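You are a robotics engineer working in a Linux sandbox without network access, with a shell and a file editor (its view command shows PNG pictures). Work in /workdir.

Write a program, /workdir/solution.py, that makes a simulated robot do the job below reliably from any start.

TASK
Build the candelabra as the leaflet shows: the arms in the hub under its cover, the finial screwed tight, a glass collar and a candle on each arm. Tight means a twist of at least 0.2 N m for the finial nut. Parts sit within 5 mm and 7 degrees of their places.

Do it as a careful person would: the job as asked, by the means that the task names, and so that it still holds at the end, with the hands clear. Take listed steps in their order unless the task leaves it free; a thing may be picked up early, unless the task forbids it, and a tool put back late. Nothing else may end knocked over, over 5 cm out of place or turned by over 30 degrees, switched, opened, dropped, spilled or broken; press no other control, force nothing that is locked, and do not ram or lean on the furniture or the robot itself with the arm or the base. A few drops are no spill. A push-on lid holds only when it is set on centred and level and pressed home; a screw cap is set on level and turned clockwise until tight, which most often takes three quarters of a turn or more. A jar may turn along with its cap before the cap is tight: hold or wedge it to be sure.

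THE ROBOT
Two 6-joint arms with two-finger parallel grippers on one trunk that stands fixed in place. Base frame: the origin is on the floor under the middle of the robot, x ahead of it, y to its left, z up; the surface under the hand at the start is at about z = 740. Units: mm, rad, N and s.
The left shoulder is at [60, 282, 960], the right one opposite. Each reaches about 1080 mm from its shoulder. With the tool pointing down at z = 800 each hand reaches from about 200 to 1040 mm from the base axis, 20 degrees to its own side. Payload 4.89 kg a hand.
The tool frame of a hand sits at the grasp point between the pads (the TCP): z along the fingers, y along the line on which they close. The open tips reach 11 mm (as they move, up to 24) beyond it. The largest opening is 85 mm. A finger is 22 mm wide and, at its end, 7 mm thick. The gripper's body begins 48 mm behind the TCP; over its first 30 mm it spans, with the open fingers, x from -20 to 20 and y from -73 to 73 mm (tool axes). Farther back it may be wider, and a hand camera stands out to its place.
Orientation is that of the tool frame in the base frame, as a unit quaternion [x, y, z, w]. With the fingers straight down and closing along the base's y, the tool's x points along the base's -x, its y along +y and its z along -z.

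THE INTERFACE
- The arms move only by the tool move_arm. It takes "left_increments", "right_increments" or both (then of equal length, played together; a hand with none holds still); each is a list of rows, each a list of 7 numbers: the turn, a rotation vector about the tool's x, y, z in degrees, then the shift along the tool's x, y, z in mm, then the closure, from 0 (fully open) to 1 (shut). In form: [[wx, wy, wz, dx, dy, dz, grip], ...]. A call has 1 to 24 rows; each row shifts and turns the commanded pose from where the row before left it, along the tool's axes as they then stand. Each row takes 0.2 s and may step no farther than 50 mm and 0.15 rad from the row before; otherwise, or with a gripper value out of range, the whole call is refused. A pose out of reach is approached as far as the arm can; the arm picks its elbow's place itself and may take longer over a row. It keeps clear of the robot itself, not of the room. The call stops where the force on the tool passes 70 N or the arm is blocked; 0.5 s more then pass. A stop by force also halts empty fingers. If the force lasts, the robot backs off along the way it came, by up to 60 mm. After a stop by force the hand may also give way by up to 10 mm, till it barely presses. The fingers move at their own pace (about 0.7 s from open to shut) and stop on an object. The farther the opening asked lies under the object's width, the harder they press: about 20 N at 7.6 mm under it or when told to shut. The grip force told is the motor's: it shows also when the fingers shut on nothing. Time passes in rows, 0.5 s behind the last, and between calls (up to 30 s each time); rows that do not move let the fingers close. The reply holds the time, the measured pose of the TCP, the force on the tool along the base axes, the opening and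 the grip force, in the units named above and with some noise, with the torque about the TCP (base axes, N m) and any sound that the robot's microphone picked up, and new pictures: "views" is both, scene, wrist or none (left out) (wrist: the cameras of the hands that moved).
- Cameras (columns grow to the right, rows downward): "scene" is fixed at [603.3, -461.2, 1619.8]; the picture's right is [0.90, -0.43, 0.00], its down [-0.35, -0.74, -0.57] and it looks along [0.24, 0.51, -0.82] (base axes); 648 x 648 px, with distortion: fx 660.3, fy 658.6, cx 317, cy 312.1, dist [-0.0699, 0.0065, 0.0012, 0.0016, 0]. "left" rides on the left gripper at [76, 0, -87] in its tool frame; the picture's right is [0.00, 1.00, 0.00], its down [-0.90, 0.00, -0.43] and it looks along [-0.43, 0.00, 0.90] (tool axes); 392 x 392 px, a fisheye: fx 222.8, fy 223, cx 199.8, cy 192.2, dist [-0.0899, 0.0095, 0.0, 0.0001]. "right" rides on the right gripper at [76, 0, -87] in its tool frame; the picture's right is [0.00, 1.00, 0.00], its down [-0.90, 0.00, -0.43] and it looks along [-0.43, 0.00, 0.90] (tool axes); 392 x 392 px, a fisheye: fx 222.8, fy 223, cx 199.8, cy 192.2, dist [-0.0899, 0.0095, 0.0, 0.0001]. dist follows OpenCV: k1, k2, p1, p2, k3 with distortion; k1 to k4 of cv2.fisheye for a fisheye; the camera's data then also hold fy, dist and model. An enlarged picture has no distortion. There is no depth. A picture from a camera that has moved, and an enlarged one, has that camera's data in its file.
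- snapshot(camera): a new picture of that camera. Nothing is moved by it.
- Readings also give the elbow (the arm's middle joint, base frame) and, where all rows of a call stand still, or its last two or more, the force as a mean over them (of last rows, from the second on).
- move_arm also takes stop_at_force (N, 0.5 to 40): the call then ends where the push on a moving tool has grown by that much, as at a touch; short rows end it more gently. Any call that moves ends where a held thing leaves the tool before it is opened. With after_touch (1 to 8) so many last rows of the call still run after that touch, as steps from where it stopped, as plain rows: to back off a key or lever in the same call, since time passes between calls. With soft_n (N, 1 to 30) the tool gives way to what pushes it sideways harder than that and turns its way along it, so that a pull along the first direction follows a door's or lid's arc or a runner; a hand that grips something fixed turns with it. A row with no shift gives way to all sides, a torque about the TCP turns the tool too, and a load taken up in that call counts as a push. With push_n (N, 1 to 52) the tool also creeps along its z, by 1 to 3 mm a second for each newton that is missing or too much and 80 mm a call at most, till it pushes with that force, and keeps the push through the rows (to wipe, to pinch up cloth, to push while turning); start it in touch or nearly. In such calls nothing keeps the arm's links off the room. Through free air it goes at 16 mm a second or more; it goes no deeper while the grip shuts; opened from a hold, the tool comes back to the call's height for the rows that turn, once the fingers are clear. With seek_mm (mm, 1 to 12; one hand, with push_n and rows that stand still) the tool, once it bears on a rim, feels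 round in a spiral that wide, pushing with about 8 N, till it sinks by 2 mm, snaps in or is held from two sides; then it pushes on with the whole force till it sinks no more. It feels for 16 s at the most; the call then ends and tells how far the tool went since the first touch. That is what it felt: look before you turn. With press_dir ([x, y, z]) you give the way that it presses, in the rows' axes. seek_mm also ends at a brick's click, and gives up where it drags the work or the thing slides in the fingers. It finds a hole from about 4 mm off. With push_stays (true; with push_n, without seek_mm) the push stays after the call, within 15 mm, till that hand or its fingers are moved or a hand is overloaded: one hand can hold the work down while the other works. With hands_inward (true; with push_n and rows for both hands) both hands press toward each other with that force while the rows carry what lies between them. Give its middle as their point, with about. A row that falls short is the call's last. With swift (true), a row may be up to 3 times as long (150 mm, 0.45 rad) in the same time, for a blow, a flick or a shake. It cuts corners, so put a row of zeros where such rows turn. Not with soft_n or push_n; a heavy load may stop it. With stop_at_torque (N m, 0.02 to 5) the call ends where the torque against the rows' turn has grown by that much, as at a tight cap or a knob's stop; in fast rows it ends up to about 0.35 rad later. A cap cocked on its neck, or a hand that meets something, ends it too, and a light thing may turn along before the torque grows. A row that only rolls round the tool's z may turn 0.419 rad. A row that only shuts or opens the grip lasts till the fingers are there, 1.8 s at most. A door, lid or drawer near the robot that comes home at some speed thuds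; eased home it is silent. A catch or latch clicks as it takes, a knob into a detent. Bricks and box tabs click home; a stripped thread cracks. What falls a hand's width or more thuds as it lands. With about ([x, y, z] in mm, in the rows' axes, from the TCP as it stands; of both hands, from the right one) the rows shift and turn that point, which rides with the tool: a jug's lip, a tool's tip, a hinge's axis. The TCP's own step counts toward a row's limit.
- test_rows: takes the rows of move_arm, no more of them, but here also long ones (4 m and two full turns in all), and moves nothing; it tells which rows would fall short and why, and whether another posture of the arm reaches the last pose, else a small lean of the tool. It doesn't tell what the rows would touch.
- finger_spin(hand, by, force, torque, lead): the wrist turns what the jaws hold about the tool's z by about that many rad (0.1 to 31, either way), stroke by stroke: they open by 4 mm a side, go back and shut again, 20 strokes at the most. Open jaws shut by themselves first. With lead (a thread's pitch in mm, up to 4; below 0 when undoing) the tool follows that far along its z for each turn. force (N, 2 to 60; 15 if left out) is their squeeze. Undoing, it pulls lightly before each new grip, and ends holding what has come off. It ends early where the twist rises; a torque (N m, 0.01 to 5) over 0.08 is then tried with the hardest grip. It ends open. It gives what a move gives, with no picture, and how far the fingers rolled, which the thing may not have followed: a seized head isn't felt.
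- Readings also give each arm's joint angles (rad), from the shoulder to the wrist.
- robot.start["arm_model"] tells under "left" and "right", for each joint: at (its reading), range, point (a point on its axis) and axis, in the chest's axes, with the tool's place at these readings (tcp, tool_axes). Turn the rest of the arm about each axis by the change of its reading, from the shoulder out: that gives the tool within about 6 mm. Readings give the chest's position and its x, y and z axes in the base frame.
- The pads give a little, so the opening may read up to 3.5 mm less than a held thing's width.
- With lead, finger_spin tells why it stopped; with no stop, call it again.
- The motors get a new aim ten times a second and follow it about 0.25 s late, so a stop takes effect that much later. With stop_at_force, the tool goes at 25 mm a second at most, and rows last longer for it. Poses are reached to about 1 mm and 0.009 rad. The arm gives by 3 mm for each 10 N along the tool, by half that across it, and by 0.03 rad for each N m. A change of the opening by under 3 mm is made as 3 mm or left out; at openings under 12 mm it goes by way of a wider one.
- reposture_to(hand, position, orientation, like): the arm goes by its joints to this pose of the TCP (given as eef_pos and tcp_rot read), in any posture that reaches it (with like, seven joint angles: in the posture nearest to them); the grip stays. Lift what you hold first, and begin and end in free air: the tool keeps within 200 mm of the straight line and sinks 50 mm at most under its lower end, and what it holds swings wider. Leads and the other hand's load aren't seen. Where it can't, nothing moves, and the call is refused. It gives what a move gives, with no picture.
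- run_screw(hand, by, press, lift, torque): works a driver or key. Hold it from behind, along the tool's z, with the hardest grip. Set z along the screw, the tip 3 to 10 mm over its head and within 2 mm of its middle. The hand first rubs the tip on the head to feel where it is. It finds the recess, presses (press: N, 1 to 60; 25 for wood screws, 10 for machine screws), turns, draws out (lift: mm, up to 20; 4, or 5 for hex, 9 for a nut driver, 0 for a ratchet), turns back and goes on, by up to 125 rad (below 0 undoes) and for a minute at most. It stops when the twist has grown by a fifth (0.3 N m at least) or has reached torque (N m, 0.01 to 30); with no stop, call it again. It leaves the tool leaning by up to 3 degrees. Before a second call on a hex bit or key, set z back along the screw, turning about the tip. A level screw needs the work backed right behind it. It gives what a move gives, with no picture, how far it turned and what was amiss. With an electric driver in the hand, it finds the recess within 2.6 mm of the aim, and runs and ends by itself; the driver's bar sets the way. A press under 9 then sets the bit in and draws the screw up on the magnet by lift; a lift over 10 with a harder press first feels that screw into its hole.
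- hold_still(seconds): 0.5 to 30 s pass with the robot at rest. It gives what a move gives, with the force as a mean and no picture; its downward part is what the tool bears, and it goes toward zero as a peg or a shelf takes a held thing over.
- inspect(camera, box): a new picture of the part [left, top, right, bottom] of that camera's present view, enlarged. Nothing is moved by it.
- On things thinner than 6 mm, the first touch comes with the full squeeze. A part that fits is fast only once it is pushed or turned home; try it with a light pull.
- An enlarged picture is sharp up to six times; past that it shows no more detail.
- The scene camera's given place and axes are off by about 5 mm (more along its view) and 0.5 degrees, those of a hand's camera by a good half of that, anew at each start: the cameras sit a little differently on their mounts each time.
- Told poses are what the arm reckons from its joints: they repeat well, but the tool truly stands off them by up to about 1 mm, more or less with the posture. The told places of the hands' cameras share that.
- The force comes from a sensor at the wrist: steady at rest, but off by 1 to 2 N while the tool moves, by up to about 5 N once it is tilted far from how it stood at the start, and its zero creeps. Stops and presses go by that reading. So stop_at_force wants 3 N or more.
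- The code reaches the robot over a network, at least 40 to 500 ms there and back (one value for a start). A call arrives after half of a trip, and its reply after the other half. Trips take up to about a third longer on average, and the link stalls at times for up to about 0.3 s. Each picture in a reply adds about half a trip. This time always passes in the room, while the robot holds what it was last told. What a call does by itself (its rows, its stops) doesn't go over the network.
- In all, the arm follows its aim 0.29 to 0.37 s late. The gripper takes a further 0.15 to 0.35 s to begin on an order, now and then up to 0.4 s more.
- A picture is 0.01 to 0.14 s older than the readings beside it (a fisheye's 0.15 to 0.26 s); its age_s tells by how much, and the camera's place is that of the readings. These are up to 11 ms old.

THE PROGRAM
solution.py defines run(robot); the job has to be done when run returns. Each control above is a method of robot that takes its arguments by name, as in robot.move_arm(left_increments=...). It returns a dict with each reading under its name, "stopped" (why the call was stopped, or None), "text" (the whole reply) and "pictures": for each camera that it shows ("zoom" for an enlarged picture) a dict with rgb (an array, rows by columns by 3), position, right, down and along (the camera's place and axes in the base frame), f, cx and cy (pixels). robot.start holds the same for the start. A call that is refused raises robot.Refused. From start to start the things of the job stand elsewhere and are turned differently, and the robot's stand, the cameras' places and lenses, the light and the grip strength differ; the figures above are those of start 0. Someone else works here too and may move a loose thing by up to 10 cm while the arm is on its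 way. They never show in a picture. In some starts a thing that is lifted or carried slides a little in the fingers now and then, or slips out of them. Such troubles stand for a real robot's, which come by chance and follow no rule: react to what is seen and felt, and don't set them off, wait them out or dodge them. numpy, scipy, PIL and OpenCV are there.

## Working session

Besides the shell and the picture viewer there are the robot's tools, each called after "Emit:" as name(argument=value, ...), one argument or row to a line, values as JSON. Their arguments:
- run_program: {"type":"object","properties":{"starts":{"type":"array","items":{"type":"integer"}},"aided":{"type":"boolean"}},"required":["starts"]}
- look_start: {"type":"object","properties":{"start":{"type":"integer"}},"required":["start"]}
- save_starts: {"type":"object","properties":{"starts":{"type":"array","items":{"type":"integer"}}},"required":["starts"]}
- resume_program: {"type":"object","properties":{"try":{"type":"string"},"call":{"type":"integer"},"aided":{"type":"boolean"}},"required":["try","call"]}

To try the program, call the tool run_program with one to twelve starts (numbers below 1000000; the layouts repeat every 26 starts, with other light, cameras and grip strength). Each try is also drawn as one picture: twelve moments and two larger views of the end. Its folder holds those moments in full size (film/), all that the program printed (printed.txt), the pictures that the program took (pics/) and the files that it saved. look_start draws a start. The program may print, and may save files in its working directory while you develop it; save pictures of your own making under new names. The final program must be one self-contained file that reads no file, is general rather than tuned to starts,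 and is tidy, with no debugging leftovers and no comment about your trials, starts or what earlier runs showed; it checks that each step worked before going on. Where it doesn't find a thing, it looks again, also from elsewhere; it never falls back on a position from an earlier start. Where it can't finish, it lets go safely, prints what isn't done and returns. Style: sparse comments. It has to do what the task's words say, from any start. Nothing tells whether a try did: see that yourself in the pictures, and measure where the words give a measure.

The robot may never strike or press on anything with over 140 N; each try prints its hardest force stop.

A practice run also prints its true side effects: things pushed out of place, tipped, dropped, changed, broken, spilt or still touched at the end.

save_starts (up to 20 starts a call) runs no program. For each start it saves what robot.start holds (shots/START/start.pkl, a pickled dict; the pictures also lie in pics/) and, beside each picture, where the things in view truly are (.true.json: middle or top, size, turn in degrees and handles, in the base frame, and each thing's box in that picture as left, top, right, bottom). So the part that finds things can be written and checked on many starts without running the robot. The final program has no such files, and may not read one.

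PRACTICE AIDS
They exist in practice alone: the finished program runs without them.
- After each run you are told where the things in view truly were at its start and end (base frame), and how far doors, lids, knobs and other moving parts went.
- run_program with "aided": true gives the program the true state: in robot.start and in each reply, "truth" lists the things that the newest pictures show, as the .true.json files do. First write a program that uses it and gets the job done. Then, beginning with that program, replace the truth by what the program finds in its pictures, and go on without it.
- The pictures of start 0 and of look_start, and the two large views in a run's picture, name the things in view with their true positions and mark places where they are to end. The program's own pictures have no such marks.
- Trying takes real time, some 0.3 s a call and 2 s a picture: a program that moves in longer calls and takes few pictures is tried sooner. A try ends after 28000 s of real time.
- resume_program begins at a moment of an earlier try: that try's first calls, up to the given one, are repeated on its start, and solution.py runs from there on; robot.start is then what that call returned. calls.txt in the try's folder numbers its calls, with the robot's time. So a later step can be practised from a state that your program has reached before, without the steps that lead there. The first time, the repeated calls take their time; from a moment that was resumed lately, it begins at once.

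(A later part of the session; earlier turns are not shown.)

Emit:
run_program(
  starts=[1,2],
  aided=true,
)

```text
start 1: the program ran to its end; ended at 148 s after 70 calls; force stops 0; side effects: cand foot is still touched; picture: runs/019_start1/film.png
truly, at the start (base frame, mm): candelabra foot middle [886.0, 91.0, 821.0], turned 177.0 degrees; glass bead middle [653.0, 580.0, 763.0], turned -90.0 degrees; hub cover middle [732.0, -266.0, 759.0], turned 47.0 degrees; arm hub middle [650.0, 285.0, 765.0], turned -71.0 degrees; candelabra arm middle [669.0, 447.0, 756.0], turned -126.0 degrees; glass collar middle [964.0, -273.0, 750.0], turned -117.0 degrees; short candle middle [895.0, -80.0, 795.0], turned -90.0 degrees; candelabra arm middle [796.0, 454.0, 784.0], turned -90.0 degrees; glass collar middle [819.0, -139.0, 758.0], turned 47.0 degrees; short candle middle [895.0, -155.0, 795.0], turned -90.0 degrees; candelabra arm middle [913.0, 307.0, 777.0], turned 84.0 degrees; glass collar middle [810.0, -240.0, 758.0], turned -90.0 degrees; short candle middle [895.0, -230.0, 795.0], turned -90.0 degrees; finial nut middle [832.0, -64.0, 761.0], turned -126.0 degrees; parts board middle [810.0, -155.0, 752.0], turned -90.0 degrees; parts board middle [795.0, 403.0, 754.0], turned -90.0 degrees
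truly, at the end (base frame, mm): candelabra foot middle [888.0, 91.0, 875.0], turned 177.0 degrees; glass bead middle [653.0, 580.0, 763.0], turned -90.0 degrees; hub cover middle [732.0, -266.0, 759.0], turned 47.0 degrees; arm hub middle [650.0, 285.0, 765.0], turned -71.0 degrees; candelabra arm middle [669.0, 447.0, 756.0], turned -126.0 degrees; glass collar middle [964.0, -273.0, 750.0], turned -117.0 degrees; short candle middle [895.0, -80.0, 795.0], turned -90.0 degrees; candelabra arm middle [796.0, 454.0, 784.0], turned -90.0 degrees; glass collar middle [819.0, -139.0, 758.0], turned 47.0 degrees; short candle middle [895.0, -155.0, 795.0], turned -90.0 degrees; candelabra arm middle [913.0, 307.0, 777.0], turned 84.0 degrees; glass collar middle [810.0, -240.0, 758.0], turned -90.0 degrees; short candle middle [895.0, -230.0, 795.0], turned -90.0 degrees; finial nut middle [832.0, -64.0, 761.0], turned -126.0 degrees; parts board middle [810.0, -155.0, 752.0], turned -90.0 degrees; leaflet middle [1089.0, 82.0, 873.0], turned -94.0 degrees
Trying again, as there is no clear way for the right arm.
Trying again, as there is no clear way for the right arm.
Trying again, as there is no clear way for the right arm.
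Trying again, as there is no clear way for the right arm.
Trying again, as there is no clear way for the right arm.
Trying again, as there is no clear way for the right arm.
Trying again, as there is no clear way for the right arm.
Trying again, as there is no clear way for the right arm.
halted at 1 201s

start 2: the program ran to its end; ended at 1677 s after 767 calls; force stops 0; side effects: none; picture: runs/019_start2/film.png
truly, at the start (base frame, mm): candelabra foot middle [873.0, 99.0, 821.0], turned -35.0 degrees; glass bead middle [642.0, 343.0, 764.0], turned 89.0 degrees; hub cover middle [697.0, -198.0, 759.0], turned -61.0 degrees; arm hub middle [838.0, 306.0, 769.0], turned 140.0 degrees; candelabra arm middle [728.0, 539.0, 756.0], turned 139.0 degrees; glass collar middle [782.0, -58.0, 758.0], turned -8.0 degrees; short candle middle [905.0, -105.0, 795.0], turned -94.0 degrees; candelabra arm middle [795.0, 435.0, 761.0], turned 65.0 degrees; glass collar middle [816.0, -174.0, 758.0], turned -94.0 degrees; short candle middle [901.0, -179.0, 795.0], turned -94.0 degrees; candelabra arm middle [939.0, 481.0, 777.0], turned -179.0 degrees; glass collar middle [788.0, -253.0, 758.0], turned -78.0 degrees; short candle middle [896.0, -254.0, 795.0], turned -94.0 degrees; finial nut middle [698.0, -273.0, 761.0], turned 127.0 degrees; parts board middle [816.0, -174.0, 752.0], turned -94.0 degrees; parts board middle [819.0, 413.0, 754.0], turned -87.0 degrees
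truly, at the end (base frame, mm): candelabra foot middle [686.0, 130.0, 821.0], turned -20.0 degrees; glass bead middle [686.0, 131.0, 803.0], turned 52.0 degrees; hub cover middle [686.0, 130.0, 878.0], turned -2.0 degrees; arm hub middle [686.0, 131.0, 847.0], turned 122.0 degrees; candelabra arm middle [744.0, 99.0, 861.0], turned -29.0 degrees; glass collar middle [684.0, 231.0, 874.0], turned 9.0 degrees; short candle middle [600.0, 78.0, 917.0], turned -77.0 degrees; candelabra arm middle [630.0, 97.0, 861.0], turned -148.0 degrees; glass collar middle [601.0, 79.0, 874.0], turned -66.0 degrees; short candle middle [775.0, 83.0, 917.0], turned -57.0 degrees; candelabra arm middle [685.0, 197.0, 861.0], turned 92.0 degrees; glass collar middle [774.0, 83.0, 874.0], turned -91.0 degrees; short candle middle [684.0, 231.0, 917.0], turned -62.0 degrees; finial nut middle [686.0, 130.0, 910.0], turned -162.0 degrees; parts board middle [819.0, 413.0, 754.0], turned -87.0 degrees
Trying again, as the finial slipped out of the fingers.
Trying again, as the fingers did not close well on the collar.
Trying again, as the collar slipped out of the fingers.
Trying again, as the arm was not where it had been.
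Trying again, as the arm was not where it had been.
BUILT 14 1500s
```

```bash
cd /workdir; for d in runs/019_*; do echo $d; grep -e TROUBLE -e CHECKPOINT.step $d/log.txt | cut -c1-150; done
```

```text
runs/019_start1
  69   176s TROUBLE there is no clear way for the right arm
  70   182s TROUBLE there is no clear way for the right arm
  70   185s TROUBLE there is no clear way for the right arm
  70   189s TROUBLE there is no clear way for the right arm
  70   192s TROUBLE there is no clear way for the right arm
  70   195s TROUBLE there is no clear way for the right arm
  70   198s TROUBLE there is no clear way for the right arm
  70   201s TROUBLE there is no clear way for the right arm
runs/019_start2
 103   223s CHECKPOINT step 1 t= 208.40
 132   260s CHECKPOINT step 2 t= 265.70
 160   299s CHECKPOINT step 3 t= 322.10
 196   355s CHECKPOINT step 4 t= 393.10
 248   455s CHECKPOINT step 5 t= 499.80
 298   547s CHECKPOINT step 6 t= 601.00
 325   588s CHECKPOINT step 7 t= 647.40
 367   675s TROUBLE the finial slipped out of the fingers
 503  1049s CHECKPOINT step 8 t= 1149.00
 543  1126s CHECKPOINT step 9 t= 1239.10
 569  1172s CHECKPOINT step 10 t= 1288.50
 582  1191s TROUBLE the fingers did not close well on the collar
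 616  1239s TROUBLE the collar slipped out of the fingers
 653  1296s CHECKPOINT step 11 t= 1446.70
 680  1340s CHECKPOINT step 12 t= 1497.50
 709  1390s TROUBLE the arm was not where it had been
 720  1416s TROUBLE the arm was not where it had been
 732  1446s CHECKPOINT step 13 t= 1609.10
 759  1490s CHECKPOINT step 14 t= 1658.40
```

```bash
cd /workdir && ls && wc -l dev/*.py && ls runs | tail -8
```

```text
dev
m1.png
m2.png
pics
runs
shots
show_truth.py
solution.py
start0
   144 dev/a_geom.py
   194 dev/b_shapes.py
    49 dev/base.py
    10 dev/build.py
   202 dev/c_parts.py
   183 dev/d_vision.py
   227 dev/e_search.py
     3 dev/ed.py
    52 dev/env.py
    13 dev/exp1.py
    23 dev/exp2.py
    41 dev/exp3.py
    24 dev/exp4.py
    23 dev/exp5.py
    18 dev/exp6.py
    17 dev/exp7.py
   227 dev/f_rig.py
   217 dev/g_look.py
   166 dev/h_plan.py
   374 dev/i_job.py
    15 dev/load.py
    12 dev/mont.py
    10 dev/off.py
    40 dev/old_parts.py
    22 dev/rect.py
    19 dev/tools.py
    96 dev/z_debug.py
  2421 total
013_start0
014_start0
015_start0
016_start0
017_start0
018_start0
019_start1
019_start2
```

```bash
cd /workdir && cat dev/a_geom.py dev/b_shapes.py dev/c_parts.py
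```

```text
import collections
import copy
import functools
import itertools

import numpy as np
import cv2
from scipy import ndimage
from scipy.interpolate import CubicSpline
from scipy.spatial.transform import Rotation

HANDS = ('left', 'right')
EX, EY, EZ = np.eye(3)
DOWN = np.diag([-1.0, 1.0, -1.0])
TABLE = 740.0
BOARD = 748.0


# ---------------------------------------------------------------- geometry

def norm(v):
    return np.linalg.norm(v, axis=-1)


def unit(v):
    v = np.asarray(v, float)
    return v / np.maximum(norm(v), 1e-9)[..., None]


def rot(axis, degrees):
    v = np.radians(np.asarray(degrees, float))[..., None] * np.asarray(axis, float)
    return Rotation.from_rotvec(v.reshape(-1, 3)).as_matrix().reshape(v.shape[:-1] + (3, 3))


def pose(R=np.eye(3), p=(0, 0, 0)):
    R, p = np.asarray(R, float), np.asarray(p, float)
    T = np.zeros(np.broadcast_shapes(R.shape[:-2], p.shape[:-1]) + (4, 4))
    T[..., :3, :3], T[..., :3, 3], T[..., 3, 3] = R, p, 1
    return T


def inv(T):
    Rt = np.swapaxes(T[..., :3, :3], -1, -2)
    return pose(Rt, -(Rt @ T[..., :3, 3:])[..., 0])


def apply(T, P):
    P = np.asarray(P, float)
    if P.ndim == 1:
        return T[..., :3, :3] @ P + T[..., :3, 3]
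    return P @ np.swapaxes(T[..., :3, :3], -1, -2) + T[..., None, :3, 3]


def moved(T, d):
    return pose(T[..., :3, :3], T[..., :3, 3] + d)


def turned(T, v, about):
    R = Rotation.from_rotvec(v).as_matrix()
    return pose(R, about - R @ about) @ T


def turn_between(A, B):
    return Rotation.from_matrix(B[:3, :3] @ A[:3, :3].T).as_rotvec()


def swing(a, b):
    c = np.cross(a, b)
    return unit(c) * np.arctan2(norm(c), np.dot(a, b))


def angle(a, b):
    return np.degrees(np.arccos(np.clip(np.sum(unit(a) * unit(b), -1), -1, 1)))


def heading(v):
    return np.degrees(np.arctan2(v[..., 1], v[..., 0]))


def level(degrees):
    return rot(EZ, degrees) @ EX


def line(A, B, step=40.0, turn=0.14):
    v, d = turn_between(A, B), B[:3, 3] - A[:3, 3]
    n = max(1, int(np.ceil(max(norm(d) / step, norm(v) / turn))))
    s = np.arange(1, n + 1)[:, None] / n
    return pose(Rotation.from_rotvec(s * v).as_matrix() @ A[:3, :3], A[:3, 3] + s * d)


def lattice(*axes):
    return np.stack(np.meshgrid(*axes, indexing='ij'), -1).reshape(-1, len(axes)).astype(float)


class Chain:
    """Kinematics of one arm, in the elbow-up posture that it starts in."""
    UPPER, FORE, ASIDE, WRIST, TOOL = 425.0, 392.0, 135.0, 100.0, 242.0

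    def __init__(self, hand, start):
        model = start['arm_model'][hand]
        self.side = 1 if hand == 'left' else -1
        self.base = np.add(start['chest position'], model['point'][0])
        self.limits = np.degrees(np.delete(model['range'], 2, 0))

    def forward(self, q):
        s = self.side
        q1, q2, q3, q4, q5, q6 = np.moveaxis(q, -1, 0)
        plane = rot(EZ, -s * q1)
        elbow = self.UPPER * rot(EY, q2) @ EZ
        wrist = elbow + self.FORE * rot(EY, q2 + q3) @ EZ
        pitch = rot(EY, q2 + q3 - q4)
        knuckle = wrist - s * self.ASIDE * EY
        links = np.stack([elbow, wrist, knuckle, knuckle + self.WRIST * pitch @ EX], -2)
        links = links @ np.swapaxes(plane, -1, -2) + self.base
        R = plane @ pitch @ rot(EX, s * (q5 - 90)) @ rot(EZ, s * q6) @ DOWN
        return pose(R, links[..., 3, :] + self.TOOL * R[..., 2]), links

    def balls(self, q):
        T, links = self.forward(q)
        joints = np.concatenate([links, apply(T, (0, 0, -225))[..., None, :]], -2)
        stations = [0, 0.3, 0.5, 0.68, 0.85, 1, 1.5, 2, 2.5, 3, 4]
        return np.array([np.interp(stations, range(5), row) for row in np.eye(5)]).T @ joints

    def inverse(self, T):
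        """Joint angles in degrees, and the slack: under 0 the pose is out of reach, from 1 on it is easy."""
        s, R = self.side, T[..., :3, :3]
        w = T[..., :3, 3] - self.TOOL * R[..., 2] - self.base
        r = np.sqrt(np.maximum(w[..., 0] ** 2 + w[..., 1] ** 2 - self.ASIDE ** 2, 1))
        yaw = heading(w) + np.degrees(np.arctan2(s * self.ASIDE, r))
        R = rot(EZ, -yaw) @ R
        bend = np.degrees(np.arcsin(np.clip(R[..., 1, 2], -1, 1)))
        pitch = np.degrees(np.arctan2(-R[..., 0, 2], -R[..., 2, 2]))
        roll = heading((rot(EX, -bend) @ rot(EY, -pitch) @ R @ DOWN)[..., 0])
        x = r - self.WRIST * np.cos(np.radians(pitch))
        z = w[..., 2] + self.WRIST * np.sin(np.radians(pitch))
        span = np.hypot(x, z)
        fold = np.arccos(np.clip((span ** 2 - self.UPPER ** 2 - self.FORE ** 2) / (2 * self.UPPER * self.FORE), -1, 1))
        lift = np.arctan2(x, z) - np.arctan2(self.FORE * np.sin(fold), self.UPPER + self.FORE * np.cos(fold))
        lift, fold = np.degrees(lift), np.degrees(fold)
        q = np.stack([-s * yaw, lift, fold, lift + fold - pitch, 90 + s * bend, s * roll], -1)
        room = np.minimum(q - self.limits[:, 0], self.limits[:, 1] - q).min(-1)
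        slack = np.min([(self.UPPER + self.FORE - 10 - span) / 50, (span - 300) / 50, (room - 4) / 20,
                        (68 - np.abs(bend)) / 25, (110 - np.abs(pitch)) / 10], 0)
        return q, slack


# ---------------------------------------------------------------- shapes

def resample(points, step):
    points = np.asarray(points, float)
    s = np.r_[0, np.cumsum(norm(np.diff(points, axis=0)))]
    t = np.linspace(0, s[-1], max(2, int(round(s[-1] / step)) + 1))
    return np.stack([np.interp(t, s, c) for c in points.T], -1)


def box_distance(P, centre, half):
    d = np.abs(P - centre) - half
    return norm(np.maximum(d, 0)) + np.minimum(d.max(-1), 0)


class Field:
    """Signed distance to a filled polygon or a curve in a plane, as a table."""

    def __init__(self, points, filled, cell=0.25):
        self.cell, self.low = cell, points.min(0) - 12
        size = np.ceil((points.max(0) + 12 - self.low) / cell).astype(int)
        mask = np.zeros(size, np.uint8)
        corners = [np.round((points - self.low)[:, ::-1] / cell * 16).astype(np.int32)]
        if filled:
            cv2.fillPoly(mask, corners, 1, shift=4)
        else:
            cv2.polylines(mask, corners, False, 1, shift=4)
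        self.table = (ndimage.distance_transform_edt(mask == 0) - ndimage.distance_transform_edt(mask) + mask) * cell

    def __call__(self, a, b):
        i, j = (a - self.low[0]) / self.cell + 0.5, (b - self.low[1]) / self.cell + 0.5
        ci, cj = np.clip(i, 0, self.table.shape[0] - 1), np.clip(j, 0, self.table.shape[1] - 1)
        return np.hypot(self.table[ci.astype(int), cj.astype(int)], self.cell * np.hypot(i - ci, j - cj)) * \
            np.sign(self.table[ci.astype(int), cj.astype(int)] + 1e-9)


class Shape:
    """A rigid thing: its distance field, points on its skin, and the edges that it shows from a given eye."""

    def __init__(self, name, step=2.0):
        self.name, self.step, self.zones, self.usual = name, step, ('z',), (0, 180)
        self.solids, self.skins, self.pairs, self.creases, self.glimpses = [], [], [], [], {}

    def patch(self, P, N):
        both = np.concatenate([P, N], -1)
        self.pairs.append(np.stack([both, np.roll(both, 1, 1)], -2).reshape(-1, 2, 6))
        self.pairs.append(np.stack([both[:-1], both[1:]], -2).reshape(-1, 2, 6))

    def crease(self, P, tangent, first, second, weight):
        self.creases.append(np.concatenate(
            [*np.broadcast_arrays(P, tangent, first, second), np.full((len(P), 1), weight)], -1))

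    def lathe(self, profile, at=(0, 0, 0)):
        """The profile runs anticlockwise in (radius, height); a third number weighs that corner's edge."""
        C = np.array([p[:2] for p in profile], float)
        sides = unit(np.diff(C, axis=0))
        faces = sides[:, ::-1] * [1, -1]

        def spin(rz, count):
            a = np.arange(count) * 2 * np.pi / count
            return np.stack(np.broadcast_arrays(rz[..., :1] * np.cos(a), rz[..., :1] * np.sin(a), rz[..., 1:]), -1)

        def count_for(radius):
            return max(12, int(2 * np.pi * radius / self.step))

        for i, face in enumerate(faces):
            rz = resample(C[i:i + 2], self.step)
            rz, count = (rz[1:] + rz[:-1]) / 2, count_for(C[i:i + 2, 0].max())
            outer = face[0] > -0.01
            if outer:
                self.skins.append(spin(rz, count).reshape(-1, 3) + at)
            if outer and face[0] > 0.01:
                self.patch(spin(rz, max(count, 36)) + at, spin(np.tile(face, (len(rz), 1)), max(count, 36)))
            if i and C[i, 0] > 0:
                count, before = count_for(C[i, 0]), faces[i - 1]
                ring = spin(C[i], count)
                weight = profile[i][2] if len(profile[i]) > 2 else float(angle(before, face) > 25)
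                self.crease(ring + at, unit(np.cross(EZ, ring)), spin(before, count), spin(face, count), weight)
        field = Field(np.r_[C, C[::-1] * [-1, 1]], True)
        self.solids.append(lambda P: field(np.hypot(P[..., 0] - at[0], P[..., 1] - at[1]), P[..., 2] - at[2]))
        return self

    def tube(self, curve, radius):
        C = resample(curve, self.step)
        side = unit(np.gradient(C, axis=0)) @ [[0, 0, 1], [-1, 0, 0]]
        a = np.arange(18)[:, None] * np.pi / 9
        N = side[:, None] * np.cos(a) + EY * np.sin(a)
        P = (C @ [[1, 0, 0], [0, 0, 1]])[:, None] + radius * N
        self.patch(P, N)
        self.skins.append(P.reshape(-1, 3))
        field = Field(curve, False)
        self.solids.append(lambda Q: np.hypot(field(Q[..., 0], Q[..., 2]), Q[..., 1]) - radius)
        return self

    def prism(self, corners, top, up=EZ, weight=1.0, hole=False):
        """Edges of a flat polygon that runs anticlockwise about `up`, and of the walls that go `top` down from it."""
        corners = np.asarray(corners, float)
        sides = unit(np.roll(corners, -1, 0) - corners)
        walls = np.cross(sides, up) * (-1 if hole else 1)
        for i, corner in enumerate(corners):
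            P = resample([corner, corners[(i + 1) % len(corners)]], self.step)
            P = (P[1:] + P[:-1]) / 2
            self.crease(P, sides[i], up, walls[i], weight)
            if top:
                self.crease(P - top * up, sides[i], -up, walls[i], weight)
                P = resample([corner, corner - top * up], self.step)
                self.crease((P[1:] + P[:-1]) / 2, up, walls[i - 1], walls[i], weight)
        return self

    def box(self, low, high, weight=1.0):
        (x0, y0, z0), (x1, y1, z1) = low, high
        self.prism([(x0, y0, z1), (x1, y0, z1), (x1, y1, z1), (x0, y1, z1)], z1 - z0, weight=weight)
        centre, half = np.add(low, high) / 2, np.subtract(high, low) / 2
        P = lattice(*[resample([[a], [b]], self.step)[:, 0] for a, b in zip(low, high)])
        self.skins.append(P[box_distance(P, centre, half) > -0.01])
        self.solids.append(lambda Q: box_distance(Q, centre, half))
        return self

    def socket(self, centre, depth, weight):
        solid, middle = self.solids.pop(), np.subtract(centre, [0, 0, depth / 2 - 5])
        self.solids.append(lambda P: np.maximum(solid(P), -box_distance(P, middle, (5.5, 4.5, depth / 2 + 5))))
        return self.prism(opening_of(*centre), 0, weight=weight, hole=True)

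    def finish(self, **facts):
        self.__dict__.update(facts)
        skin = np.concatenate(self.skins)
        self.skin = skin[np.unique(np.round(skin / (2 * self.step)), axis=0, return_index=True)[1]]
        self.middle = (skin.min(0) + skin.max(0)) / 2
        self.reach = norm(skin - self.middle).max()
        self.pairs = np.concatenate(self.pairs) if self.pairs else np.zeros((0, 2, 6))
        self.offsets = np.sum(self.pairs[..., :3] * self.pairs[..., 3:], -1)
        self.normals = np.ascontiguousarray(self.pairs[..., 3:].reshape(-1, 3))
        self.creases = np.concatenate(self.creases)
        self.strides = np.cumsum(np.minimum(1.2 + 0.15 * np.arange(40), 3.5))
        self.strides = self.strides[self.strides < 2 * self.reach, None]
        return self

    def distance(self, P):
        return np.min([solid(P) for solid in self.solids], 0)

    def covers(self, eye, P):
        ray, gap = unit(eye - P), self.middle - P
        nearest = np.sum(gap * ray, -1)
        hit = (np.sum(gap * gap, -1) - nearest ** 2 < self.reach ** 2) & (nearest > -self.reach)
        if hit.any():
            steps = np.maximum(nearest[hit] - self.reach, 1.0) + np.arange(0, min(2 * self.reach, 170), 2.5)[:, None]
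            hit[hit] = (self.distance(P[hit] + steps[..., None] * ray[hit]) < np.minimum(0.1 * steps - 0.2, 0.8)).any(0)
        return hit

    def likelihood(self, R):
        tilt = angle(R[..., :3, 2], EZ)
        return np.where((tilt >= self.usual[0]) & (tilt <= self.usual[1]), 1.0, 0.65)

    def zone(self, P):
        axis, *cuts = self.zones
        return np.searchsorted(cuts, np.hypot(P[:, 0], P[:, 1]) if axis == 'r' else P[:, 'xyz'.index(axis)])

    def glimpse(self, direction):
        """An equal number of edge points and normals from each zone, as seen from afar."""
        key = tuple(np.round(direction * 6).astype(int))
        if key not in self.glimpses:
            P, N, weight, _ = self.edges(self.middle + 500 * unit(key), 2.0)
            zone, picks = self.zone(P), []
            for k in range(3):
                share = weight * (zone == k) if np.sum(zone == k) > 4 else weight
                picks.append(np.searchsorted(np.cumsum(share), (np.arange(PROBES) + 0.3 + 0.2 * k) / PROBES * share.sum()))
            self.glimpses[key] = np.array([P[picks] - self.middle, N[picks]]).reshape(2, -1, 3)
        return self.glimpses[key]

    def edges(self, eye, spacing=None):
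        """Edge points seen from the eye, the normals of their planes of sight, weights, and which are outlines."""
        g = (self.normals @ eye).reshape(-1, 2) - self.offsets
        cross = g[:, 0] * g[:, 1] < 0
        s = (g[cross, :1] / (g[cross, :1] - g[cross, 1:]))
        rim = self.pairs[cross, 0] * (1 - s) + self.pairs[cross, 1] * s
        C = self.creases
        sight = unit(eye - C[:, :3])
        first, second = np.sum(C[:, 6:9] * sight, -1), np.sum(C[:, 9:12] * sight, -1)
        outline = first * second < 0
        across = np.cross(C[:, 3:6], sight)
        keep = (outline | ((first > 0) & (C[:, 12] > 0))) & (norm(across) > 0.25)
        across = unit(across[keep])
        across *= np.sign(np.sum(across * (C[keep, 6:9] + C[keep, 9:12]), -1) + 1e-9)[:, None]
        P, N = np.r_[rim[:, :3], C[keep, :3]], np.r_[unit(rim[:, 3:]), across]
        weight = np.r_[np.full(len(rim), 0.7), np.where(outline[keep], np.maximum(C[keep, 12], 0.7), C[keep, 12])]
        outline = np.r_[np.ones(len(rim), bool), outline[keep]]
        if spacing:
            cell = np.round(P / spacing) @ [1, 1e3, 1e6]
            pick = np.unique(cell, return_index=True)[1]
            P, N, weight, outline = P[pick], N[pick], weight[pick], outline[pick]
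        ray = P + self.strides[:, None] * unit(eye - P)
        seen = (self.distance(ray).min(0) > -0.3) & (self.distance(P + 0.4 * N * outline[:, None]) > -0.3)
        return P[seen], N[seen], weight[seen], outline[seen]


# ---------------------------------------------------------------- the kit

SEAT, BEAD_HEIGHT, HUB_TOP, HUB_HEIGHT, COVER_HEIGHT, ROD_TOP = 40.0, 46.0, 29.7, 41.0, 22.0, 162.0
SOCKET_RADIUS, PEG, CUP, PAN, CUP_FLOOR, CUP_RIM = 19.1, 25.5, 80.0, 10.8, 16.0, 38.8


def opening_of(x, y, z):
    return np.array([(-1, -1, 0), (1, -1, 0), (1, 1, 0), (-1, 1, 0)]) * [5.25, 4.25, 0] + [x, y, z]


def attitudes(tilts, turns):
    return np.array([rot(EZ, turn) @ rot(EX, tilt) for tilt in tilts for turn in turns])


def around(step):
    return np.arange(0, 360, step)


def attitudes_all(step):
    tilts = np.arange(0, 181, step)
    counts = np.maximum(np.round(360 / step * np.sin(np.radians(tilts))), 1)
    return np.concatenate([rot(EZ, around(360 / count)) @ rot(EX, tilt) for tilt, count in zip(tilts, counts)])


def make_kit():
    flat, tipped = attitudes([0], [0]), attitudes([14], around(60))
    over = np.r_[attitudes([180], [0]), attitudes([166], around(60))]
    foot = Shape('foot', 3.0).lathe([(0, 0), (60, 0), (60, 5.8), (48, 10.5, 0), (36, 15.5, 0), (19.9, 21.6, 1), (8.5, 27, 0),
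                                     (14, SEAT - 1, 0), (14, SEAT), (4, SEAT, 0.5), (4, ROD_TOP - 1, 0.5),
                                     (3.2, ROD_TOP, 1.5), (0, ROD_TOP)]).finish(rests=flat, zones=('z', 15, 45))
    belly = [(25.9 * np.cos(a), 23 + 25.9 * np.sin(a), 0) for a in np.linspace(-1.093, 1.093, 9)]
    bead = Shape('bead').lathe([(4.5, 1.5, 2), (6.1, 0, 2), *belly, (4.5, BEAD_HEIGHT, 2), (4.5, 1.5)])
    bead.finish(zones=('r', 8), rests=attitudes_all(18))
    hub = Shape('hub').lathe([(4.5, 1.5), (6.1, 0), (27.5, 0, 0.5), (29, 1.5, 0.5), (29, HUB_TOP), (10, HUB_TOP, 0.5),
                              (10, HUB_HEIGHT), (4.5, HUB_HEIGHT), (4.5, 1.5)])
    for turn in around(120):
        hub.prism(opening_of(SOCKET_RADIUS, 0, HUB_TOP) @ rot(EZ, turn).T, 0, weight=2.0, hole=True)
    spins = rot(EZ, np.arange(0, 120, 15))
    hub.finish(zones=('r', 11, 26), usual=(0, 28), rests=np.r_[(np.r_[flat, tipped][:, None] @ spins).reshape(-1, 3, 3), attitudes([90], around(15)),
                           attitudes([158], around(30)), over])
    knots = [(9, 5), (18, 4.85), (28, 0.5), (38, -10.2), (50, -19), (64, -21), (73, -17), (81, 0)]
    arm = Shape('arm').box((-5, -4, -PEG), (5, 4, 0)).box((-5, -5.75, 0), (10.4, 5.75, 10.45))
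    arm.tube(CubicSpline(np.arange(8), knots)(np.linspace(0, 7, 80)), 3.85)
    arm.lathe([(0, -0.4), (4.5, -0.4, 0.5), (18, 7.75, 0.7), (18, PAN), (12.5, PAN, 0.5), (12.5, CUP_RIM), (10.9, CUP_RIM),
               (9.6, CUP_RIM - 1.2, 0.5), (9.6, CUP_FLOOR, 0.3), (0, CUP_FLOOR)], (CUP, 0, 0))
    arm.finish(zones=('x', 12, 61), usual=(0, 115), rests=attitudes([0, 25, -25, 52, -52, 70, -70, 86, -86, 102, -102, 140, -140, 180], around(6)))
    cover = Shape('cover').lathe([(4.6, 1.5), (6.2, 0), (27, 0), (27.3, 5), (26.2, 11), (22.3, 16.5, 0), (18.3, 20.5, 0),
                                  (11, COVER_HEIGHT, 0), (4.6, COVER_HEIGHT, 2), (4.6, 1.5)])
    cover.finish(zones=('r', 8), usual=(0, 28), rests=np.r_[flat, tipped, over, attitudes([35, 90, 145], around(20))])
    collar = Shape('collar').lathe([(13.45, 1.5), (15, 0), (19, 0, 0), (24.4, 3, 0), (28.1, 8, 0), (29, 14, 0), (27.2, 20),
                                    (13.45, 20), (13.45, 1.5)])
    collar.finish(zones=('r', 16), usual=(0, 28), rests=np.r_[flat, tipped, over, attitudes([35, 90, 145], around(20))])
    finial = Shape('finial', 1.5).lathe([(0, 12), (3.8, 12, 0.3), (3.8, 1), (5.4, 0), (10.8, 0, 0), (13.8, 2.25), (13.8, 15.4),
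                                         (5.15, 21.3, 0.7), (8.05, 28.5), (1.6, 42), (0, 42)])
    finial.finish(zones=('z', 8, 20), usual=(55, 130), rests=np.r_[flat, tipped, attitudes([72, 90, 112], around(10))])
    candle = Shape('candle').lathe([(0, 0), (8, 0), (9, 1), (9.3, 75.7), (7.1, 87.85, 0), (2.1, 94), (0, 94)])
    candle.finish(zones=('z', 40, 74), usual=(0, 10), rests=np.r_[flat, attitudes([70, 90, 108], around(6))])

    facing = attitudes([0], np.arange(-120, -59, 2))
    rack = Shape('rack', 4.0).box((-120, -125, 0), (120, 125, 8))
    for y in (-80, 0, 80):
        rack.box((-47, y - 8, 8), (-31, y + 8, 13), 0.5).box((-108.5, y - 9, 8), (-87.5, y + 9, 29), 0.5).socket((-98, y, 29), 19, 1.0)
    rack.lathe([(0, 8), (4, 8), (4, 18), (2.5, 19), (0, 19)], (76, -67, 0)).finish(rests=facing, zones=('z', 8.5))
    tray = Shape('tray', 4.0).box((-120, -125, 0), (120, 125, 8))
    for x in (-75, 0, 75):
        tray.lathe([(11, 8), (17.5, 8), (17.5, 24), (11, 24), (11, 8)], (x, 85, 0))
    tray.finish(rests=facing, zones=('z', 8.5))
    slope = unit([0, -260, 151])
    sheet = np.array([(-210, 0, 5), (210, 0, 5), (210, 151, 265), (-210, 151, 265)], float)
    leaflet = Shape('leaflet', 8.0).prism(sheet, 0, slope)
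    leaflet.skins.append(np.linspace(resample(sheet[[0, 3]], 8), resample(sheet[[1, 2]], 8), 53).reshape(-1, 3))
    leaflet.solids.append(lambda P: np.maximum(box_distance(P, (0, 96, 132), (210, 97, 133)), (P - sheet[0]) @ slope))
    leaflet.finish(zones=('x', -209, 209), rests=attitudes([0], np.arange(-106, -73, 1.0)))
    leaflet.reach += 30
    return {s.name: s for s in (foot, bead, hub, arm, cover, collar, finial, candle, rack, tray, leaflet)}


# ---------------------------------------------------------------- the hand

MOUNT = pose(np.array([(0, 1, 0), unit([-0.9028, 0, -0.43]), unit([-0.43, 0, 0.9028])]).T, (76, 0, -87))


def fingertip(opening):
    return np.sqrt(57.15 ** 2 - (opening / 2 - 4.5) ** 2) - 32.2


def pad_shape(opening):
    tip, corner, half, length = fingertip(opening) - 0.5, 4.3, 11.2, 37.5
    a = np.linspace(0, np.pi / 2, 4)
    end = np.c_[half - corner + corner * np.cos(a), tip - corner + corner * np.sin(a)]
    outline = np.r_[[(half, tip - length)], end, end[::-1] * [-1, 1], [(-half, tip - length)]]
    shape = Shape('pads', 1.5)
    for side in (1, -1):
        y = side * (opening / 2 + 0.4)
        face = np.insert(outline, 1, y, 1)
        shape.prism(face[::side], 6.4, -side * EY)
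        shape.crease(resample([(half, y + side * 1.3, tip - length), (half, y + side * 1.3, tip - corner)], 1.5), EZ, EX, EX, 1.0)
        shape.skins.append(face)
        shape.solids.append(lambda P, c=(0, y + side * 3.2, tip - length / 2 - 1): box_distance(P, c, (half, 3.2, length / 2 - 1)))
    return shape.finish()


class Gripper:
    """The hand at one opening, as boxes in the tool frame; each skin point has the room that it wants."""
    name = 'hand'

    def __init__(self, opening):
        w, tip = opening / 2, fingertip(opening)
        boxes = []

        def bar(a, b, wide, thick, room):
            a, b = np.array(a, float), np.array(b, float)
            along = unit(b - a)
            side = EX if abs(along[0]) < 0.5 else EY
            boxes.append((pose(np.c_[side, np.cross(along, side), along], (a + b) / 2), (wide / 2, thick / 2, norm(b - a) / 2), room))

        crank = np.radians(-4 + 44 * (1 - opening / 85))
        for s in (1, -1):
            elbow = (0, s * (31 + 33 * np.cos(crank)), -90 + 33 * np.sin(crank))
            bar((0, s * (w + 3.4), tip - 37.5), (0, s * (w + 3.4), tip), 22, 6.8, 0)
            bar((0, s * (w + 10), tip - 42), (0, s * (w + 10), tip - 6.5), 22, 6.5, 0)
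            bar((0, s * (w + 8), tip - 40), (0, s * 13, -90), 36, 12, 2)
            bar((0, s * (w + 6), tip - 45), (0, s * (w + 33), tip - 51), 26, 13, 2)
            bar((0, s * (w + 26), tip - 48), elbow, 24, 14, 3)
            bar((0, s * 30, -88), elbow, 24, 16, 3)
        bar((0, 0, -48), (0, 0, -66), 32, 50, 1.5)
        bar((0, 0, -66), (0, 0, -100), 36, 82, 2)
        bar((0, 0, -95), (0, 0, -185), 72, 72, 4)
        bar((-44, 0, -82), (-44, 0, -129), 28, 92, 4)
        bar((90.5, 0, -117), (78, 0, -90.5), 30, 30, 4)
        bar((30, 0, -127), (80, 0, -108), 16, 12, 4)
        self.frames = np.array([b[0] for b in boxes])
        self.into, self.halves = inv(self.frames), np.array([b[1] for b in boxes])
        skins, rooms = [], []
        for frame, half, room in boxes:
            P = lattice(*[resample([[-h], [h]], (3.5, 7, 7, 9, 12)[int(room)])[:, 0] for h in half])
            skins.append(apply(frame, P[box_distance(P, 0, np.array(half)) > -0.01]))
            rooms.append(np.full(len(skins[-1]), float(room)))
        skin, room = np.concatenate(skins), np.concatenate(rooms)
        outside = self.distance(skin) > -1
        self.skin, self.room = skin[outside], room[outside]
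        self.middle, self.reach = np.array([0, 0, -80.0]), 135.0

    def distance(self, P):
        return box_distance(apply(self.into, P.reshape(-1, 3)), 0, self.halves[:, None]).min(0).reshape(P.shape[:-1])

    def covers(self, eye, P):
        start = apply(self.into, eye)[:, None]
        ray = apply(self.into, P) - start + 1e-9
        a, b = (-self.halves[:, None] - start) / ray, (self.halves[:, None] - start) / ray
        enter, leave = np.minimum(a, b).max(-1), np.maximum(a, b).min(-1)
        return ((enter < leave) & (enter > 0.1) & (enter < 0.992)).any(0)


@functools.lru_cache(None)
def gripper(opening):
    return Gripper(opening)


class Ball:
    name, middle, reach = 'limb', np.zeros(3), 60.0

    def distance(self, P):
        return norm(P) - self.reach

    def covers(self, eye, P):
        ray = unit(eye - P)
        along = -np.sum(P * ray, -1)
        return (along > 0) & (along < norm(eye - P)) & (norm(P + along[:, None] * ray) < self.reach)


Grasp = collections.namedtuple('Grasp', 'tool width cost kind')


def grasps_about(point, width, bites, cost=0.0, turns=around(15), leans=around(15)):
    """Tool poses that close across the part's axis at the point, with the fingertips a bite beyond it."""
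    found = []
    for (k, bite), lean in itertools.product(enumerate(bites), leans):
        for R in rot(EZ, turns) @ rot(EY, lean) @ DOWN:
            blind = (max(30 - angle(R @ MOUNT[:3, 3], EZ), 0) / 20) ** 2
            found.append(Grasp(pose(R, point + (bite - fingertip(width)) * R[:, 2]), width, cost + blind + 0.6 * k, (bite, lean)))
    return found


@functools.lru_cache(None)
def grasps(shape):
    if shape.name == 'arm':
        found = grasps_about((4, 0, 6.5), 11.5, (4.5, 3), 0, turns=[0, 180], leans=range(-40, 41, 8))
        found += grasps_about((CUP, 0, 27), 25, (9, 5), 0.5)
        found = [grasp._replace(kind=k) for k, grasp in enumerate(found)]
    else:
        height, width, bites = {
            'foot': (140, 8, (12,)), 'bead': (23, 51, (11, 7)), 'hub': (22, 58, (8, 4)), 'cover': (6, 54, (3.5, 1.5, -0.5)),
            'collar': (14, 58, (8, 4)), 'finial': (9, 27, (6, 3)), 'candle': (62, 18, (12, 6))}[shape.name]
        found = grasps_about((0, 0, height), width, bites)

    def fits(grasp):
        claw = gripper(round(grasp.width) + 3)
        return (shape.distance(apply(grasp.tool, claw.skin)) - claw.room).min() > 0
    return [grasp for grasp in found if fits(grasp)]
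```

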